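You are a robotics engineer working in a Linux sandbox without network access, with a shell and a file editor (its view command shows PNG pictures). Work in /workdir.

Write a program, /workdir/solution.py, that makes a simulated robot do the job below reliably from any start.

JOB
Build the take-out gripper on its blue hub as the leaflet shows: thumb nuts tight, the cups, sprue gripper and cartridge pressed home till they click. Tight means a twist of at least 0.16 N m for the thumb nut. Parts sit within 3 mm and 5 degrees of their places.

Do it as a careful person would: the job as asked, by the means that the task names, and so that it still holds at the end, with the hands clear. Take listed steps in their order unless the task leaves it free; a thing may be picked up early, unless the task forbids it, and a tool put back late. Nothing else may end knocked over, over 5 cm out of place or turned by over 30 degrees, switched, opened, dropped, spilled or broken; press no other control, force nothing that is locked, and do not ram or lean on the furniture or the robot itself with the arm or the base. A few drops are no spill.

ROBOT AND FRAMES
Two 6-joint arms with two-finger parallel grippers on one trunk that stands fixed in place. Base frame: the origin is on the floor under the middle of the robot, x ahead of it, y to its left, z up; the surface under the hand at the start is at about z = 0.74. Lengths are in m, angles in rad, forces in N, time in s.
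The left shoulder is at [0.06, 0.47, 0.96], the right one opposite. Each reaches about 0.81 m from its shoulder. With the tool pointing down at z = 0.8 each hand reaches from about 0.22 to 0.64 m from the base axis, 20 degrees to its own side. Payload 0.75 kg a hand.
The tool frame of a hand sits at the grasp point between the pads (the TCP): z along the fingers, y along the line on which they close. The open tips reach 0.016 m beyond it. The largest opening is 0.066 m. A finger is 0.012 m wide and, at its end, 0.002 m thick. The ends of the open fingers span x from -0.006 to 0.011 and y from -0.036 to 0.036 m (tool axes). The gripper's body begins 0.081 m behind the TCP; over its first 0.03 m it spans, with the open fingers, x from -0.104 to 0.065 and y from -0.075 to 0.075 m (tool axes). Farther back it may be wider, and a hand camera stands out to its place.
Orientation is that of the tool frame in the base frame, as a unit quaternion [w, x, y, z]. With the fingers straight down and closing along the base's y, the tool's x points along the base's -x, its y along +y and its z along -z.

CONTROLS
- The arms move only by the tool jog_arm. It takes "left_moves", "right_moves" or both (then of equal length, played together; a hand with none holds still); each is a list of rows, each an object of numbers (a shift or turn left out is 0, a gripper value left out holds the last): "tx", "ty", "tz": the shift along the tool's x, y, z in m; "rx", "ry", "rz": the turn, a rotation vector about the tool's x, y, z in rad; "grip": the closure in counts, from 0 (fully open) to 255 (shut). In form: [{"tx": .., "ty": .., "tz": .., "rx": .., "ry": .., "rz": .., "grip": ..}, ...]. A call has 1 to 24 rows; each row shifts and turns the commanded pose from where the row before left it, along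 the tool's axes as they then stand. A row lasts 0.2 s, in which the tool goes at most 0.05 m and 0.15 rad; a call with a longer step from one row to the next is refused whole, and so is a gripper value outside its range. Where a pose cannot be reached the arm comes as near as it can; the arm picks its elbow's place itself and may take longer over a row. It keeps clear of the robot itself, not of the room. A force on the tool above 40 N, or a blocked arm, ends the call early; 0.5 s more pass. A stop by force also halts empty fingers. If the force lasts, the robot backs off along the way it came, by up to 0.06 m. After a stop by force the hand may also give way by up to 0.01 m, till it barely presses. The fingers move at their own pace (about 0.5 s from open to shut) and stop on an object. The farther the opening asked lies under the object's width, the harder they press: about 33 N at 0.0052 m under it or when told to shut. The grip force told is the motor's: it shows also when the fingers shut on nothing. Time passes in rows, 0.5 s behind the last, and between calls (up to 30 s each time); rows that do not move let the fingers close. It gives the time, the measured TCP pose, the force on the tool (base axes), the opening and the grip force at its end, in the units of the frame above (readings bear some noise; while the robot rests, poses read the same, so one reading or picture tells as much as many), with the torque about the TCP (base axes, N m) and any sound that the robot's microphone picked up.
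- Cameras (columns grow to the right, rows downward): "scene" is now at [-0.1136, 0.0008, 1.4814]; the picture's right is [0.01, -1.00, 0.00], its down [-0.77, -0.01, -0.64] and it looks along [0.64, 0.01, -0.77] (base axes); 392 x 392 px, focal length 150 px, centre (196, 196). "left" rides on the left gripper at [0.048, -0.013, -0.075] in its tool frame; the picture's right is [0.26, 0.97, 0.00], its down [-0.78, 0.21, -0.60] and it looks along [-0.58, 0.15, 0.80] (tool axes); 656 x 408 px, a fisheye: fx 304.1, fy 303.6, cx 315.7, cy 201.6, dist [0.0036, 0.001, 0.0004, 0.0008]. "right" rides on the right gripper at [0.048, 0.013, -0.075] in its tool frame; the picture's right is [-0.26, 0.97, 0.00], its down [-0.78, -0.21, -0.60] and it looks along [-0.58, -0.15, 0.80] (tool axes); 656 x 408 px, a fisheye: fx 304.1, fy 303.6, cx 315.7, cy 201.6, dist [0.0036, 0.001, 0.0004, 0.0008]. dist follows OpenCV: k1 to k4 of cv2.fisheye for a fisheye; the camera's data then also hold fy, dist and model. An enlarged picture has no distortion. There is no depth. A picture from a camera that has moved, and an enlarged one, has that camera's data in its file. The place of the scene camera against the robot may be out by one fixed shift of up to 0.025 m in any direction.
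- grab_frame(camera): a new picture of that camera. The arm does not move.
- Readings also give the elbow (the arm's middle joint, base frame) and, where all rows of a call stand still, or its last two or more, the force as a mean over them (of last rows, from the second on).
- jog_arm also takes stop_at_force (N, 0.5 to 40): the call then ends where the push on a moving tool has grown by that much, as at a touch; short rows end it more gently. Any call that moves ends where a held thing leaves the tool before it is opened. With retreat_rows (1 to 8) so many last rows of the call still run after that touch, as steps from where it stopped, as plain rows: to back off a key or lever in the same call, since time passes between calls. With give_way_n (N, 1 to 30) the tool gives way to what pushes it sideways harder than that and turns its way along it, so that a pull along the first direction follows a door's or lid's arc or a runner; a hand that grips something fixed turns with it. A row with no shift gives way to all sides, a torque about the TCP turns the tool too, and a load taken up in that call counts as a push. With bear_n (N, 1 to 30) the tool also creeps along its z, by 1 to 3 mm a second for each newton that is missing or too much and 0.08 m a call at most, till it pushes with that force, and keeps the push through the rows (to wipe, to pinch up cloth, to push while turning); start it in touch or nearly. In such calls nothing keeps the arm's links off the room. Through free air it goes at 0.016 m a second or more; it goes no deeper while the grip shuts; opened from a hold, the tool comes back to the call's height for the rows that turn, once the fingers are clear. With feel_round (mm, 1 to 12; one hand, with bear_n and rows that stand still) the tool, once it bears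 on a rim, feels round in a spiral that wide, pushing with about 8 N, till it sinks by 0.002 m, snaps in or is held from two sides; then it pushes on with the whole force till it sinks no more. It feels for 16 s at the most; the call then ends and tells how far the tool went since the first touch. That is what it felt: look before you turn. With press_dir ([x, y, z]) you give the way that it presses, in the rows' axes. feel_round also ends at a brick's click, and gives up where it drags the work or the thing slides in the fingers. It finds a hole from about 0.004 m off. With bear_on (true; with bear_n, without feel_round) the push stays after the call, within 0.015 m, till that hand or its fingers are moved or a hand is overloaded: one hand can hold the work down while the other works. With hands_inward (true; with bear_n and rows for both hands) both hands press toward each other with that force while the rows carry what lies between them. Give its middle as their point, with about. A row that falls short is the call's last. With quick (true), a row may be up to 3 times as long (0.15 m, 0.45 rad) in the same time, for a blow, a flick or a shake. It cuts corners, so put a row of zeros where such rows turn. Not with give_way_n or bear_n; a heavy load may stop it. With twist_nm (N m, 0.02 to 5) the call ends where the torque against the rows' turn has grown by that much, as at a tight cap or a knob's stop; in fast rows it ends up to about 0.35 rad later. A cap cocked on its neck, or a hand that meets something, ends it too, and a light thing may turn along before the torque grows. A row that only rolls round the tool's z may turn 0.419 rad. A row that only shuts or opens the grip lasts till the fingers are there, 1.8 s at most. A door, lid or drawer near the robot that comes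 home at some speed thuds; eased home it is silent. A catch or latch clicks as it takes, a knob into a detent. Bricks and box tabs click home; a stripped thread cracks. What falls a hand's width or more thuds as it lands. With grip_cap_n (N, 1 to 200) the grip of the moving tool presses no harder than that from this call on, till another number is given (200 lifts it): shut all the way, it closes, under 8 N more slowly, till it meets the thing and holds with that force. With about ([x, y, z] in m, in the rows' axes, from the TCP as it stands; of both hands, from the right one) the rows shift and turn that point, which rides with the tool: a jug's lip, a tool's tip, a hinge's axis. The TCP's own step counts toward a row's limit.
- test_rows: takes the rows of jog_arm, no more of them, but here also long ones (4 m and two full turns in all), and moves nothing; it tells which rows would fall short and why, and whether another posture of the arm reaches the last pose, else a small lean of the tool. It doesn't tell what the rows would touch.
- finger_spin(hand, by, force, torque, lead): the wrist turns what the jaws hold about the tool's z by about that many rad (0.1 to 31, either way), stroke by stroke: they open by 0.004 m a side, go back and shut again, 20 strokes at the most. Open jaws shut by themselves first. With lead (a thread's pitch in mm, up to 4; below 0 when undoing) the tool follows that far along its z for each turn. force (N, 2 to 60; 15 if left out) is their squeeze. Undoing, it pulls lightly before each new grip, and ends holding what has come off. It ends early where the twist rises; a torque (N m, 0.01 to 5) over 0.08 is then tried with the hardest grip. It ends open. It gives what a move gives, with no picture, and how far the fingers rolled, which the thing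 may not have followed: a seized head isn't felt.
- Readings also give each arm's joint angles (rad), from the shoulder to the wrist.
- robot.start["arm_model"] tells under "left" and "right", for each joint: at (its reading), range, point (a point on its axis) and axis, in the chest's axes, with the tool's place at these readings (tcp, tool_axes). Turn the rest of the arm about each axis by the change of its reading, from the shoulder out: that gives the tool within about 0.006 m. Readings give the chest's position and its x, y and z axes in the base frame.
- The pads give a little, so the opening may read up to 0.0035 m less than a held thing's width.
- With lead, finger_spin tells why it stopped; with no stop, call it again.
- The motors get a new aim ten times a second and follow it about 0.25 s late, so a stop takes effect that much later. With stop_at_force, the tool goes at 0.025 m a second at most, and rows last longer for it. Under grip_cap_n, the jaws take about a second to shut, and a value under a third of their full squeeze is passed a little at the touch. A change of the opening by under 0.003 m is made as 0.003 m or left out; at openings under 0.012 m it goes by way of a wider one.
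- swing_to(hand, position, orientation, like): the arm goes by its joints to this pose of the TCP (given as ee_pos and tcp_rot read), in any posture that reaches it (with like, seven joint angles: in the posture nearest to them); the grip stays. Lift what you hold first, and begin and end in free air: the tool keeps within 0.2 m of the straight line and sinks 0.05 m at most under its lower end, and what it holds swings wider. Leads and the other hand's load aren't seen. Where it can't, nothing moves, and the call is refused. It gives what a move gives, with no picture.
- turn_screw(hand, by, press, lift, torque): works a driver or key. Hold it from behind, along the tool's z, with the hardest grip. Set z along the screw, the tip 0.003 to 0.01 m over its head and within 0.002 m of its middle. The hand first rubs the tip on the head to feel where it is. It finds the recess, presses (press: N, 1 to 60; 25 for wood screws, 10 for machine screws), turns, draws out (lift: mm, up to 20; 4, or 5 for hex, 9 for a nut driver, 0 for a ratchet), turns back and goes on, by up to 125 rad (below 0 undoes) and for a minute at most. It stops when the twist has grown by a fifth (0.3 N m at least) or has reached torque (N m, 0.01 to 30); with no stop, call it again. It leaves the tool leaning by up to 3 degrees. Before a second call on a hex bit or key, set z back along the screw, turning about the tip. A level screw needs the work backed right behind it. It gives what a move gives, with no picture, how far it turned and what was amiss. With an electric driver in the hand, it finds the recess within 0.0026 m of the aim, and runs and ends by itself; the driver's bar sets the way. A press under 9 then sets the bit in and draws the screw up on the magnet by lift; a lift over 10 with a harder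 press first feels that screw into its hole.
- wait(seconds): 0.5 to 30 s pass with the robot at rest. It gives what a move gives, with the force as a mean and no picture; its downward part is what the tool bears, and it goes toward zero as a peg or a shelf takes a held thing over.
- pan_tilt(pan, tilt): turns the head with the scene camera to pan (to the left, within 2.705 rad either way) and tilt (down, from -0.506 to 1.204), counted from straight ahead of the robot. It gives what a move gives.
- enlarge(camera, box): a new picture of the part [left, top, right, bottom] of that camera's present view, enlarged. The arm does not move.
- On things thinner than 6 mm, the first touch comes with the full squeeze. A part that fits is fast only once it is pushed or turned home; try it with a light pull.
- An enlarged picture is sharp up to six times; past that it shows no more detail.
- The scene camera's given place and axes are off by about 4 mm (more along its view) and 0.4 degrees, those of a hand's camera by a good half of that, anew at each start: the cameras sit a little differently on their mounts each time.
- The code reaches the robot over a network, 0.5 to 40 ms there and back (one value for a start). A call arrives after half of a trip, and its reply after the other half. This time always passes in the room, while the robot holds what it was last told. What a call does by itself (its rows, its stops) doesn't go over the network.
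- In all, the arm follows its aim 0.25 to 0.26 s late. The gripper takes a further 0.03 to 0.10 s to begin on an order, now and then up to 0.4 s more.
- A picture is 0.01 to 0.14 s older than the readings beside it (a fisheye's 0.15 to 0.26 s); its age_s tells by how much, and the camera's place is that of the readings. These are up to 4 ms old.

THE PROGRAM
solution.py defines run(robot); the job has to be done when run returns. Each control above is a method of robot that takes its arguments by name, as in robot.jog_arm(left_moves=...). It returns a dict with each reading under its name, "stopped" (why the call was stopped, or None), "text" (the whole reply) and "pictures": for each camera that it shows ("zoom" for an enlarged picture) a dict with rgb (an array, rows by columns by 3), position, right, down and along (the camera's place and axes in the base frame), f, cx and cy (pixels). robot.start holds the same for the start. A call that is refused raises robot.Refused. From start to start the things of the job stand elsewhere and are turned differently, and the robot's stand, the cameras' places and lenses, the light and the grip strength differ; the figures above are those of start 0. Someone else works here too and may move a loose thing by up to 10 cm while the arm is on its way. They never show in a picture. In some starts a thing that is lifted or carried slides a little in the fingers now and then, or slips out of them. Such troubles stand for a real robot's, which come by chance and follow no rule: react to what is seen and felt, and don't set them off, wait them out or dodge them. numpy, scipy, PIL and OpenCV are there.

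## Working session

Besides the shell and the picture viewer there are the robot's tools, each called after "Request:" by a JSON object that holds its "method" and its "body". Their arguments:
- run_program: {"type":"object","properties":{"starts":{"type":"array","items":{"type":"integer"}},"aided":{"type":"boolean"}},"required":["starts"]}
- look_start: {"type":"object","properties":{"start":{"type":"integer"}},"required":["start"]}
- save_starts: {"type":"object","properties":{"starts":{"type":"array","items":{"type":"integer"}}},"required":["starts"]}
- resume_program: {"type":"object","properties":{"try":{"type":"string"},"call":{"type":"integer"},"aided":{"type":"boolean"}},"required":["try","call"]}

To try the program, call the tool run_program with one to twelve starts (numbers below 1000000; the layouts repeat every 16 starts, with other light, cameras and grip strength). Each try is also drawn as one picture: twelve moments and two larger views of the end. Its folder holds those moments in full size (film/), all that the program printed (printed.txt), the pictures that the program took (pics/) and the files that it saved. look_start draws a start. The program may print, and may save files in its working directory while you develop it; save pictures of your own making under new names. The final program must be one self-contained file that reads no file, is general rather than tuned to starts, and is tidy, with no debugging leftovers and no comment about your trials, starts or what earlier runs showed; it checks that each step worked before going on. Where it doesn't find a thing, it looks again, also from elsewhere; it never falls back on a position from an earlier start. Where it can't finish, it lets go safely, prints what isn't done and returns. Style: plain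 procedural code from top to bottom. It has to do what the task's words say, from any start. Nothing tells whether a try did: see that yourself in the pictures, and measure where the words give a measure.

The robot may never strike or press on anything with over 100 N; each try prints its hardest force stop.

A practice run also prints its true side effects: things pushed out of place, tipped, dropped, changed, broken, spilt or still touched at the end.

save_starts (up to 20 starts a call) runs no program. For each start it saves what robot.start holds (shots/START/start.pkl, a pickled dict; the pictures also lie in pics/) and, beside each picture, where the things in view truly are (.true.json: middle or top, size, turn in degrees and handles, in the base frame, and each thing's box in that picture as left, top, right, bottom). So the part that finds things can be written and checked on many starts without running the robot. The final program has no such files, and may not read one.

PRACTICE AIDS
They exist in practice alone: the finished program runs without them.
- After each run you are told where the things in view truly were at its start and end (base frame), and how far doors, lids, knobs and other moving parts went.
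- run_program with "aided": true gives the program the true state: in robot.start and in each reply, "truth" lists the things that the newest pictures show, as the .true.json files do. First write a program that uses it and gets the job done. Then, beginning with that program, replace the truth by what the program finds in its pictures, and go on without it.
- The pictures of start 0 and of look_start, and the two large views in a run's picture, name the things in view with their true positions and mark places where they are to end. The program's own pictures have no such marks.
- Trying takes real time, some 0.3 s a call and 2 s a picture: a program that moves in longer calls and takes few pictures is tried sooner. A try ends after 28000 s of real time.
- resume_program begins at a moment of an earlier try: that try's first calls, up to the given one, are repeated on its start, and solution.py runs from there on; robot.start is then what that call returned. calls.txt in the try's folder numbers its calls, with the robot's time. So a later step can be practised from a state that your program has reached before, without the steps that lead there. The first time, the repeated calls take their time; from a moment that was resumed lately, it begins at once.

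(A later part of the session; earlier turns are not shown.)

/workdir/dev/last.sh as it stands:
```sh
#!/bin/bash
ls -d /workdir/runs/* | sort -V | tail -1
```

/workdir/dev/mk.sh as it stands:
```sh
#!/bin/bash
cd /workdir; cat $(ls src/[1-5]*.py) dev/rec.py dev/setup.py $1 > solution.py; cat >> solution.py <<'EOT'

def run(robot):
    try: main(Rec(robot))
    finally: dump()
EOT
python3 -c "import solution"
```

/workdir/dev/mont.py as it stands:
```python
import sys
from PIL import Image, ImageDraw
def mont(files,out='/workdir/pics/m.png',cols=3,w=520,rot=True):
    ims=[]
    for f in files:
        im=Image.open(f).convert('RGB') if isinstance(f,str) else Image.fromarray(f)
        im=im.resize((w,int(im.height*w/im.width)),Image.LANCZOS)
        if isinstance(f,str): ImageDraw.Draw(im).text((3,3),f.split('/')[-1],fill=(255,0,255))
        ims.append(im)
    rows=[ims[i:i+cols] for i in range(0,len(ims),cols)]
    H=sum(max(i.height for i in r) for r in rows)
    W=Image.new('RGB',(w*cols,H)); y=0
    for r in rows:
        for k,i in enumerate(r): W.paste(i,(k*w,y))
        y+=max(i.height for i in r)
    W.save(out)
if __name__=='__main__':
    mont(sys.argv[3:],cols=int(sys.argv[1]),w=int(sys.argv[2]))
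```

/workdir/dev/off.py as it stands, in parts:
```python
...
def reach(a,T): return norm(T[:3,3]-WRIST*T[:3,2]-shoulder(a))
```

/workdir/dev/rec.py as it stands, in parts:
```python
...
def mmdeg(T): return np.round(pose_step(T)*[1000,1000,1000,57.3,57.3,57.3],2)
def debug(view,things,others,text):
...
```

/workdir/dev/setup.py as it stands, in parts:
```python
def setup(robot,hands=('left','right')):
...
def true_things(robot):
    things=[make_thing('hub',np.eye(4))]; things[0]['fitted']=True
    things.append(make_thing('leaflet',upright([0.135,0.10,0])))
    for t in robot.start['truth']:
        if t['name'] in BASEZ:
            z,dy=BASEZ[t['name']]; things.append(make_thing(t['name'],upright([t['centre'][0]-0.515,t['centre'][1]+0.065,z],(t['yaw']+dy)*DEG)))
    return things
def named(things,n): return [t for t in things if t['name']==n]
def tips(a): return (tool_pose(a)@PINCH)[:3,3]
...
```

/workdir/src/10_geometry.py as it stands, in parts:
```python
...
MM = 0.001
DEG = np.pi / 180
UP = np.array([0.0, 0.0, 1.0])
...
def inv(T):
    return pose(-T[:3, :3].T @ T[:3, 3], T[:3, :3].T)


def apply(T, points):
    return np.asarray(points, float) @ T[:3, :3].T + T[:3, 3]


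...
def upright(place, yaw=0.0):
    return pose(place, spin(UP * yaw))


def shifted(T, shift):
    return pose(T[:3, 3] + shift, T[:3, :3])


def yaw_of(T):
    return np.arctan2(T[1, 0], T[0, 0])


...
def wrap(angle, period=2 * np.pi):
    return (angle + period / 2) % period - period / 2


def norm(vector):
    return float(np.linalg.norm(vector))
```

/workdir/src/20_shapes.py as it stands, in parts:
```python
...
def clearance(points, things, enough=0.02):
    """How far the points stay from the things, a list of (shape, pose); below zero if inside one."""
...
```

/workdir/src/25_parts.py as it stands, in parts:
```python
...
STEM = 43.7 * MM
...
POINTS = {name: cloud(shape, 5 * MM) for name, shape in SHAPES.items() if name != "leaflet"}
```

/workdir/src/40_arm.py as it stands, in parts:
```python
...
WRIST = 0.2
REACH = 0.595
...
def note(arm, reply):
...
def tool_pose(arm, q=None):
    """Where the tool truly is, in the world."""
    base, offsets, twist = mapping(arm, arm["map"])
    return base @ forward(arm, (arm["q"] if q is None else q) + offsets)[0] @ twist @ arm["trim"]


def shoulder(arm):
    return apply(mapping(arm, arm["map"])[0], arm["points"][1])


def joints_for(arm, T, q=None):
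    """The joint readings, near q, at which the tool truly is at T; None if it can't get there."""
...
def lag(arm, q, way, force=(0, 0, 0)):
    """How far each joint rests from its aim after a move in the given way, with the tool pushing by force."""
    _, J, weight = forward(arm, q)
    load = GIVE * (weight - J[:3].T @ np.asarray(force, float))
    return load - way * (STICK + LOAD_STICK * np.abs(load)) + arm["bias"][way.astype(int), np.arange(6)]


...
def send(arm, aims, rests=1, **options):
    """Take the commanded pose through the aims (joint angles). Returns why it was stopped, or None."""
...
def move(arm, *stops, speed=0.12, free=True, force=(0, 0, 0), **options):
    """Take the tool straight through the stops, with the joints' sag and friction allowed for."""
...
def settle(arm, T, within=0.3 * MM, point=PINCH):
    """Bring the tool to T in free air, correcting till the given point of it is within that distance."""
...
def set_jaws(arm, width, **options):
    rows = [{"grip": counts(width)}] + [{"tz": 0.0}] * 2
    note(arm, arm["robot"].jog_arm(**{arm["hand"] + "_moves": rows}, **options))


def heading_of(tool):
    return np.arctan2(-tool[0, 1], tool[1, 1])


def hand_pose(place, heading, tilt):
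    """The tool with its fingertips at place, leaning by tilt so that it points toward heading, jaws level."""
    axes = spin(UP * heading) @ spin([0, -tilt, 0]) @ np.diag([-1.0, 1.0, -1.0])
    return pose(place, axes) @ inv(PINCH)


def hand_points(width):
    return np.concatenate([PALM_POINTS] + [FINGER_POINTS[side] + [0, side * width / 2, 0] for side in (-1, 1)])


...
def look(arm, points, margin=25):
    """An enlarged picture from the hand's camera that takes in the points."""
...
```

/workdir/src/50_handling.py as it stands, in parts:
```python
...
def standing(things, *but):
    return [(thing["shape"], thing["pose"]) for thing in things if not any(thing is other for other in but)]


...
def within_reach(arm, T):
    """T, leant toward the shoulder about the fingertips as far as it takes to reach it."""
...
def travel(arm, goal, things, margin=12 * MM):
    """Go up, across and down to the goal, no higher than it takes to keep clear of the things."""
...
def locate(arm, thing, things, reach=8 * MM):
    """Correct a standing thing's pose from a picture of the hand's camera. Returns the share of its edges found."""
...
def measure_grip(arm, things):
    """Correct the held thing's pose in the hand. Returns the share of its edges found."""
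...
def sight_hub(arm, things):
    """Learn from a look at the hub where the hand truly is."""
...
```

```bash
cd /workdir; cat > src/55_plan.py <<'E'


# ---------------------------------------------------------------- choosing how to hold a part

ANY = np.arange(-180, 180, 10) * DEG
HALF = np.array([0, np.pi])
# A hold: the part's point that comes between the fingertips, its width there, and the hand's possible headings to it.
HOLDS = {"cup rail": [((0, 0, 0.011), 0.020, HALF + np.pi / 2)],
         "thumb nut": [((0, 0, 0.0095), 0.0236, ANY)],
         "suction cup": [((0, 0, 0.017), 0.030, ANY)],
         "sprue gripper": [((0, 0, 0.046), 0.020, HALF)],
         "vacuum cartridge": [((0, 0, 0.032), 0.016, ANY)]}
STEM_HOLDS = [((0, side * STEM, 0.050), 0.015, ANY) for side in (-1, 1)]
TILTS = np.arange(0, 56, 3) * DEG
TAKE_GAP = 0.012
LEAVE_GAP = 0.006
HOVER = 0.025
ROOMY = 8 * MM


def merit(arm, T, width, obstacles, rise):
    """How good a pose is to work in: its clearance, less something for a twisted wrist. -1 if it is out of reach."""
    to_wrist = T[:3, 3] + UP * rise - WRIST * T[:3, 2] - shoulder(arm)
    if norm(to_wrist) > REACH or abs(wrap(heading_of(T) - np.arctan2(to_wrist[1], to_wrist[0]))) > 100 * DEG:
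        return -1.0
    q = joints_for(arm, T)
    if q is None or q[4] < 0.4:
        return -1.0
    points = apply(T, hand_points(width))
    clear = min(points[:, 2].min() + 4 * MM, clearance(points, obstacles, ROOMY))
    return clear - 2 * MM * abs(q[3]) - 10 * MM * max(0, 0.6 - q[4])


def plan_carry(arm, thing, goals, holds, things, rise):
    """The best way to take the thing where it stands and to have it at one of the goals, or rise above it."""
    obstacles, known, best = standing(things, thing), {}, {"merit": -1.0, "clear": -1.0}

    def rate(T, point, heading, width, tilt, rise):
        tool = hand_pose(apply(T, point), yaw_of(T) + heading, tilt)
        key = tuple(np.round(tool, 4).flat)
        if key not in known:
            known[key] = merit(arm, tool, width, obstacles, rise)
        return known[key]

    for tilt in TILTS:
        if ROOMY - 4 * MM * tilt < best["merit"]:
            break
        takings = [(rate(thing["pose"], point, heading, width + TAKE_GAP, tilt, HOVER), point, heading, width)
                   for point, width, headings in holds for heading in headings]
        for taking, point, heading, width in sorted(takings, reverse=True)[:8]:
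            for goal in goals if taking > -1 else []:
                leaving = rate(goal, point, heading, width + LEAVE_GAP, tilt, rise)
                value = 0.7 * min(taking, leaving) + 0.3 * max(taking, leaving) - 4 * MM * tilt
                if leaving > -1 and value > best["merit"]:
                    best = {"merit": value, "clear": min(taking, leaving), "thing": thing, "goal": goal,
                            "point": point, "heading": heading, "width": width, "tilt": tilt}
    return best
E
cat > src/58_job.py <<'E'


# ---------------------------------------------------------------- taking, putting down, pressing

def holding_pose(plan, T):
    return hand_pose(apply(T, plan["point"]), yaw_of(T) + plan["heading"], plan["tilt"])


def held_pose(arm):
    return tool_pose(arm) @ arm["held"]["grip"]


def take(arm, plan, things):
    thing = plan["thing"]
    set_jaws(arm, plan["width"] + TAKE_GAP)
    travel(arm, shifted(holding_pose(plan, thing["pose"]), UP * HOVER), things)
    locate(arm, thing, things)
    T = holding_pose(plan, thing["pose"])
    move(arm, shifted(T, UP * 0.015), T, speed=0.05)
    settle(arm, T, 1.0 * MM)
    set_jaws(arm, 0)
    print("closed", arm["width"], arm["squeeze"], (tool_pose(arm) - T)[:3, 3] * 1000, arm["force"])
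    thing["grip"] = inv(tool_pose(arm)) @ thing["pose"]
    thing["grip"][1, 3] -= apply(thing["grip"], plan["point"])[1]
    arm["held"] = thing
    move(arm, within_reach(arm, shifted(tool_pose(arm), UP * 0.02)), speed=0.04, free=False)
    print("lifted", arm["width"], arm["force"])
    measure_grip(arm, things)


def let_go(arm, width):
    thing = arm["held"]
    T = held_pose(arm)
    set_jaws(arm, width + LEAVE_GAP)
    thing["pose"], arm["held"] = upright(T[:3, 3], yaw_of(T)), None
    move(arm, within_reach(arm, shifted(tool_pose(arm), UP * HOVER)), speed=0.06)


def put_down(arm, plan, things):
    thing, goal = plan["thing"], plan["goal"]
    T = goal @ inv(thing["grip"])
    travel(arm, shifted(T, UP * 0.015), things)
    move(arm, shifted(T, UP * -0.003), speed=0.03, free=False)
    print("down", mmdeg(inv(goal) @ held_pose(arm)), arm["force"])
    let_go(arm, plan["width"])
    thing["pose"][2, 3] = goal[2, 3]


def lean_on(arm, T, force):
    q = joints_for(arm, T, arm["q"])
    return send(arm, [q - lag(arm, q, arm["way"], -UP * force)], rests=2)


def spots(name, things):
    turns = ANY if name == "thumb nut" else np.r_[HALF, HALF - 20 * DEG]
    goals = []
    for x, y in ((-0.18, 0.04), (-0.15, 0.04), (-0.21, 0.04), (-0.18, 0.0), (-0.18, 0.08)):
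        goals += [upright([x, y, 0], turn) for turn in turns]
    return [T for T in goals if clearance(apply(T, POINTS[name]), standing(things), 0.02) >= 0.02]
E
cat > dev/e5.py <<'E'
def sh(p): return 'none' if p['merit']<-0.5 else 'm%.1f c%.1f y%.0f t%.0f h%.0f>%.0f goal %s'%(p['merit']*1000,p['clear']*1000,p['point'][1]*1000,p['tilt']/DEG,wrap(p['heading']+yaw_of(p['thing']['pose']))/DEG,wrap(p['heading']+yaw_of(p['goal']))/DEG,p['goal'][:3,3])
def stage(A,name,things):
    l=A['left']; loose=[t for t in named(things,name) if not t['fitted']]
    p=max((plan_carry(l,t,spots(name,[u for u in things if u is not t]),HOLDS[name]+(STEM_HOLDS if name=='cup rail' else []),things,HOVER) for t in loose),key=lambda p:p['merit'])
    print('stage',name,sh(p)); take(l,p,things); put_down(l,p,things); travel(l,l['home'],things); return p['thing']
def over(a,p,things,entry):
    th=p['thing']
    def target(up): return shifted(p['goal']@inv(th['grip']),UP*up)
    travel(a,target(entry+0.008),things)
    sight_hub(a,things); measure_grip(a,things)
    move(a,target(entry+0.004),speed=0.03); print('settled',settle(a,target(entry+0.003),0.7*MM)*1000,mmdeg(inv(p['goal'])@held_pose(a)))
    return target
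def main(robot):
    A=setup(robot); a=A['right']; l=A['left']; things=true_things(robot)
    for x in (0.042,-0.042):
        th=stage(A,'cup rail',things)
        p=plan_carry(a,th,[upright([x,0,0.066],t) for t in HALF],HOLDS['cup rail'],things,0.04); print('fit',sh(p))
        take(a,p,things); target=over(a,p,things,0.0317)
        for up in (0.029,0.026,0.020,0.012,0.006,0.002,-0.002,-0.005):
            move(a,target(up),speed=0.02,free=False); print(up,mmdeg(inv(p['goal'])@held_pose(a)),a['force'])
        let_go(a,p['width']); th['pose']=p['goal'].copy(); locate(a,th,things); th['fitted']=True; th['pose']=p['goal'].copy()
        travel(a,a['home'],things)
    x=-0.042
    th=stage(A,'thumb nut',things)
    p=plan_carry(a,th,[upright([x,0,0.086],t) for t in ANY],HOLDS['thumb nut'],things,0.02); print('fit',sh(p))
    take(a,p,things); target=over(a,p,things,0.0117)
    for up in (0.012,0.010,0.008,0.006):
        move(a,target(up),speed=0.02,free=False); print(up,mmdeg(inv(p['goal'])@held_pose(a)),a['force'])
    move(a,target(0.010),speed=0.02,free=False)
    for k in range(6):
        r=robot.finger_spin(hand='right',by=6.28,force=15,torque=0.25,lead=1.0); note(a,r); print(r['text'].split('head pan')[-1],r['stopped'],tips(a)*1000,a['torque'])
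        v=look(a,np.array([[x,0,0.08],[x,0,0.11]]),30); debug(v,standing(things)[:1],[], 'spin')
E
dev/mk.sh dev/e5.py
```

```text
(no output)
```

Request:
{"method": "run_program", "body": {"starts": [0], "aided": true}}

```text
start 0: the program ran to its end; ended at 272 s after 164 calls; force stops 0; side effects: none; picture: runs/013_start0/film.png
truly, at the start (base frame, m): cup rail middle [0.547, 0.144, 0.771], turned -85.0 degrees; cup rail middle [0.592, 0.13, 0.771], turned -87.0 degrees; thumb nut middle [0.424, 0.143, 0.747], turned -73.0 degrees; suction cup middle [0.513, -0.211, 0.763], turned -86.0 degrees; suction cup middle [0.518, -0.275, 0.763], turned -86.0 degrees; thumb nut middle [0.487, 0.082, 0.747], turned -64.0 degrees; suction cup middle [0.577, -0.207, 0.763], turned -86.0 degrees; suction cup middle [0.581, -0.271, 0.763], turned -86.0 degrees; sprue gripper middle [0.375, -0.142, 0.78], turned -89.0 degrees; vacuum cartridge middle [0.376, -0.21, 0.771], turned -89.0 degrees; parts block middle [0.376, -0.176, 0.749], turned -89.0 degrees; peg board middle [0.547, -0.241, 0.748], turned -86.0 degrees
truly, at the end (base frame, m): cup rail middle [0.557, -0.065, 0.837], turned -90.0 degrees; cup rail middle [0.473, -0.065, 0.837], turned -90.0 degrees; thumb nut middle [0.633, 0.147, 0.752], turned -152.0 degrees; suction cup middle [0.518, -0.275, 0.763], turned -86.0 degrees; thumb nut middle [0.487, 0.082, 0.747], turned -64.0 degrees; sprue gripper middle [0.375, -0.142, 0.78], turned -89.0 degrees; vacuum cartridge middle [0.376, -0.21, 0.771], turned -89.0 degrees; parts block middle [0.376, -0.176, 0.749], turned -89.0 degrees; peg board middle [0.547, -0.241, 0.748], turned -86.0 degrees; gripper leaflet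 middle [0.738, 0.037, 0.873], turned -92.0 degrees; scrap tray middle [0.525, 0.44, 0.755], turned -90.0 degrees
7 -0.2  -0.1 ] [ 1.05 -0.27  3.32]
lifted 0.0229 [ 0.3  0.6 -2.6]
  [120] grip thumb nut 0.93 [-0.14  0.12  0.47  0.15  1.65  0.  ] sd [0.04 0.02 0.07 0.27 0.23 1.49]
down [ 1.14  1.67  0.26  0.2  -0.44  0.04] [ 0.5 -0.8  7.5]
fit m7.5 c7.3 y0 t0 h-30>-50 goal [-0.04  0.    0.09]
  [130] locate thumb nut 0.89 [ 0.83  0.77 -0.59 -0.58  0.27  0.  ]
closed 0.0229 33.1 [-0.54 -0.32 -0.9 ] [-2.41 -5.35  1.15]
lifted 0.0229 [ 0.7  1.  -1.2]
  [137] grip thumb nut 0.89 [-0.15 -0.07  1.07 -0.49  0.69  0.  ] sd [0.05 0.02 0.08 0.3  0.28 1.49]
  [139] hub 0.75 [ 0.6   0.39 -1.15  0.18  0.14 -0.08]
  [140] grip thumb nut 0.89 [ 0.09  0.02 -0.2   1.96  0.83 -0.03] sd [0.05 0.02 0.09 0.37 0.25 1.49]
settled 0.6877039578879838 [-0.34 -0.15 15.29 -0.11  0.04 -0.15]
0.012 [ 1.29  0.28 10.06 -0.03 -0.32 -0.02] [-2.4 -2.   3.1]
0.01 [ 1.05 -0.49 10.22 -0.07 -0.32 -0.12] [ 1.3  0.  -1.4]
0.008 [ 0.51  0.1   6.01 -0.11  0.   -0.1 ] [3.6 2.8 3.1]
0.006 [ 0.55  0.26  5.97  0.1  -0.09  0.01] [-1.1 -1.8  2.8]
   [153] finger_spin stopped: the grip shut on nothing
, tilt: [0.009, 0.88]
fingers rolled: 0.873
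strokes: 1
stopped: the grip shut on nothing the grip shut on nothing [-40.2    0.43 107.12] [ 0.03 -0.03 -0.01]
  [154] spin
   [155] finger_spin stopped: the jaws are shut, and hold nothing
, tilt: [0.009, 0.88]
fingers rolled: 0.0
strokes: 0
stopped: the jaws are shut, and hold nothing the jaws are shut, and hold nothing [-40.14   0.48 107.21] [-0.01 -0.04 -0.01]
  [156] spin
   [157] finger_spin stopped: the jaws are shut, and hold nothing
, tilt: [0.009, 0.88]
fingers rolled: 0.0
strokes: 0
stopped: the jaws are shut, and hold nothing the jaws are shut, and hold nothing [-39.95   0.59 107.32] [ 0.04 -0.03  0.  ]
  [158] spin
   [159] finger_spin stopped: the jaws are shut, and hold nothing
, tilt: [0.009, 0.88]
fingers rolled: 0.0
strokes: 0
stopped: the jaws are shut, and hold nothing the jaws are shut, and hold nothing [-39.96   0.67 107.41] [-0.01 -0.02  0.  ]
  [160] spin
   [161] finger_spin stopped: the jaws are shut, and hold nothing
, tilt: [0.009, 0.88]
fingers rolled: 0.0
strokes: 0
stopped: the jaws are shut, and hold nothing the jaws are shut, and hold nothing [-39.8    0.82 107.43] [0.07 0.01 0.  ]
  [162] spin
   [163] finger_spin stopped: the jaws are shut, and hold nothing
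, tilt: [0.009, 0.88]
fingers rolled: 0.0
strokes: 0
stopped: the jaws are shut, and hold nothing the jaws are shut, and hold nothing [-39.66   0.89 107.47] [0.04 0.   0.01]
  [164] spin
```

```bash
cd /workdir; d=$(dev/last.sh); head -90 $d/printed.txt; python3 dev/mont.py 4 400 $(ls $d/d0*.jpg | head -26 | tail -24)
```

```text
left mount ok True [ 43.78 -13.35 -71.99]
right mount ok True [ 47.32  12.8  -78.17]
left 0.91 [ 2.97 -1.65 -0.86  0.75 -0.57  0.15] [ 0.01  0.    0.01  0.   -0.   -0.  ]
left 0.91 [-0.05 -0.69  0.7  -0.1  -0.    0.14] [ 0.16 -0.08  0.23 -0.   -0.03  0.03]
left 0.94 [-0.7   0.39 -0.21  0.01  0.07  0.12] [-0.34  0.22 -0.13  0.03  0.08  0.03]
left 0.91 [ 0.15  0.07  0.05 -0.07 -0.03 -0.03] [ 0.07  0.03  0.01 -0.04 -0.02 -0.02]
[ -2.67   4.83  -0.29   4.34  -0.27   0.63  13.26 -13.37 -11.12  -0.31   0.96   0.17]
right 0.90 [ 2.01 -0.76 -1.52 -1.81  1.29 -0.39] [-0.   -0.   -0.   -0.01  0.   -0.  ]
right 0.96 [-1.11  0.96  0.26  0.15  0.32  0.04] [-0.26  0.01 -0.1  -0.03  0.06  0.02]
right 0.96 [ 1.06  0.74  0.47  0.13 -0.14 -0.06] [ 0.43  0.33  0.4   0.05 -0.12 -0.  ]
right 0.94 [ 0.48  0.6   0.11 -0.12 -0.07  0.  ] [ 0.24  0.37  0.1  -0.08 -0.05  0.02]
[  6.05  -3.68   0.26  -4.58  -2.87   1.03  30.1   22.47 -21.95  -3.1    3.41  -0.34]
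stage cup rail m8.0 c8.0 y44 t0 h-55>-80 goal [-0.18  0.08  0.  ]
  [26] locate cup rail 0.86 [ 0.21 -0.62 -1.3   0.05  0.38  0.03]
closed 0.0134 32.8 [-0.29  0.35  0.92] [ 3.64 -2.4  -0.17]
lifted 0.0134 [ 0.7 -0.7 -2.7]
  [31] grip cup rail 0.88 [-0.84  0.39  1.31 -0.27  1.13 -0.4 ] sd [0.2  0.09 0.35 0.1  0.23 0.09]
down [ 0.77  0.78 -2.39  0.22  0.09 -0.14] [-0.2 -1.3  2.7]
fit m-4.1 c-0.8 y0 t54 h70>90 goal [0.04 0.   0.07]
  [41] locate cup rail 0.86 [ 0.59  0.23 -1.39 -0.12  0.02 -0.32]
closed 0.0196 33.3 [ 0.5  -0.7  -0.87] [0.29 0.63 2.34]
lifted 0.0196 [ 1.7  2.3 -4.5]
  [47] grip cup rail 0.72 [-0.06  0.12 -0.14 -0.1   0.26  0.17] sd [0.07 0.05 0.05 0.07 0.06 0.05]
  [49] hub 0.94 [ 0.86  0.18  0.25  0.26 -0.44 -0.01]
  [50] grip cup rail 0.72 [-0.06 -0.02  0.05  0.02 -0.02 -0.04] sd [0.08 0.06 0.06 0.07 0.07 0.05]
settled 1.7179821247747045 [ 0.96 -0.54 33.56 -0.33 -0.17 -0.29]
0.029 [-0.66 -0.41 26.3  -0.16  0.49 -0.12] [-1.4  0.2 -0.1]
0.026 [-0.78 -0.38 23.63 -0.12  0.43  0.  ] [-1.5  0.   0.2]
0.02 [-0.21 -0.5  18.14 -0.03  0.14 -0.23] [ 1.7 -0.2  0.3]
0.012 [ 0.49  0.49 11.28 -0.11  0.2  -0.12] [-3.9 -1.5  0.2]
0.006 [-0.58 -0.48  5.31  0.09  0.19  0.  ] [ 2.2  1.9 -0.6]
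0.002 [-0.15 -0.32  2.98 -0.01  0.13 -0.18] [-4.2 -3.1  0.5]
-0.002 [ 0.36  0.01  1.16  0.08  0.14 -0.22] [-6.2 -4.9  4. ]
-0.005 [ 0.44  0.91  1.37  0.45 -0.02  0.05] [-6.9 -5.1  6. ]
  [69] locate cup rail 0.75 [ 0.05  0.59  0.26 -0.04 -0.25 -0.41]
stage cup rail m7.6 c8.0 y44 t6 h-37>-60 goal [-0.18  0.08  0.  ]
  [75] locate cup rail 0.87 [ 0.53 -0.38 -1.79  0.17  0.36  0.15]
closed 0.0132 33.0 [-0.89 -0.02 -1.27] [-3.92  1.71  1.82]
lifted 0.0132 [ 8.7 -3.6 -2.1]
  [80] grip cup rail 0.91 [-0.95  0.21  1.22 -0.18  1.63 -0.03] sd [0.24 0.11 0.42 0.15 0.29 0.07]
down [-0.2   1.19 -2.28  0.2   0.25 -0.2 ] [-0.9  0.3  2.4]
fit m5.6 c4.5 y0 t0 h70>90 goal [-0.04  0.    0.07]
  [90] locate cup rail 0.91 [-0.92 -0.34 -2.31 -0.25 -0.06 -0.98]
closed 0.0196 32.7 [-0.14  0.42  0.06] [0.38 2.56 5.45]
lifted 0.0196 [-0.4 -1.  -3.5]
  [95] grip cup rail 0.66 [-0.08  0.14 -0.36 -0.12  0.11  0.1 ] sd [0.07 0.04 0.08 0.08 0.07 0.04]
  [97] hub 0.83 [ 1.37 -1.05 -0.92 -0.25 -0.56 -0.28]
  [98] grip cup rail 0.64 [-0.04 -0.23  0.07  0.36 -0.02 -0.13] sd [0.07 0.03 0.08 0.06 0.08 0.04]
settled 0.43426958456183995 [-0.35 -0.28 34.72 -0.11 -0.01  0.21]
0.029 [-0.16  0.65 29.32  0.1   0.05  0.18] [0.2 1.6 0.3]
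0.026 [ 0.04  0.66 25.97  0.08  0.07  0.16] [-0.3  0.2  0.7]
0.02 [ 0.11  0.33 20.51  0.08  0.08  0.13] [0.2 1.3 0.7]
0.012 [ 0.11 -0.06 12.5   0.07  0.09  0.1 ] [ 1.2  1.  -0.7]
0.006 [ 0.78 -0.33  7.28 -0.06 -0.23 -0.04] [ 1.4  0.8 -0.3]
0.002 [-0.08  0.29  3.17  0.13 -0.12  0.03] [ 0.3  1.  -0.2]
-0.002 [-0.04  0.23 -0.94  0.03 -0.02  0.02] [3.6 2.7 5.5]
-0.005 [ 0.15  0.32 -1.05  0.08 -0.07  0.02] [3.3 3.1 9.9]
  [110] locate cup rail 0.71 [-0.28 -0.2  -0.66 -0.38 -0.05 -0.03]
stage thumb nut m8.0 c8.0 y0 t0 h-73>-90 goal [-0.18  0.08  0.  ]
  [116] locate thumb nut 0.82 [ 0.16 -0.06  0.02  0.14  0.   -0.  ]
closed 0.0229 33.7 [-0.17 -0.2  -0.1 ] [ 1.05 -0.27  3.32]
lifted 0.0229 [ 0.3  0.6 -2.6]
  [120] grip thumb nut 0.93 [-0.14  0.12  0.47  0.15  1.65  0.  ] sd [0.04 0.02 0.07 0.27 0.23 1.49]
down [ 1.14  1.67  0.26  0.2  -0.44  0.04] [ 0.5 -0.8  7.5]
fit m7.5 c7.3 y0 t0 h-30>-50 goal [-0.04  0.    0.09]
  [130] locate thumb nut 0.89 [ 0.83  0.77 -0.59 -0.58  0.27  0.  ]
closed 0.0229 33.1 [-0.54 -0.32 -0.9 ] [-2.41 -5.35  1.15]
lifted 0.0229 [ 0.7  1.  -1.2]
  [137] grip thumb nut 0.89 [-0.15 -0.07  1.07 -0.49  0.69  0.  ] sd [0.05 0.02 0.08 0.3  0.28 1.49]
  [139] hub 0.75 [ 0.6   0.39 -1.15  0.18  0.14 -0.08]
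  [140] grip thumb nut 0.89 [ 0.09  0.02 -0.2   1.96  0.83 -0.03] sd [0.05 0.02 0.09 0.37 0.25 1.49]
settled 0.6877039578879838 [-0.34 -0.15 15.29 -0.11  0.04 -0.15]
0.012 [ 1.29  0.28 10.06 -0.03 -0.32 -0.02] [-2.4 -2.   3.1]
0.01 [ 1.05 -0.49 10.22 -0.07 -0.32 -0.12] [ 1.3  0.  -1.4]
0.008 [ 0.51  0.1   6.01 -0.11  0.   -0.1 ] [3.6 2.8 3.1]
0.006 [ 0.55  0.26  5.97  0.1  -0.09  0.01] [-1.1 -1.8  2.8]
   [153] finger_spin stopped: the grip shut on nothing
, tilt: [0.009, 0.88]
fingers rolled: 0.873
strokes: 1
stopped: the grip shut on nothing the grip shut on nothing [-40.2    0.43 107.12] [ 0.03 -0.03 -0.01]
  [154] spin
   [155] finger_spin stopped: the jaws are shut, and hold nothing
, tilt: [0.009, 0.88]
fingers rolled: 0.0
strokes: 0
stopped: the jaws are shut, and hold nothing the jaws are shut, and hold nothing [-40.14   0.48 107.21] [-0.01 -0.04 -0.01]
  [156] spin
   [157] finger_spin stopped: the jaws are shut, and hold nothing
, tilt: [0.009, 0.88]
```

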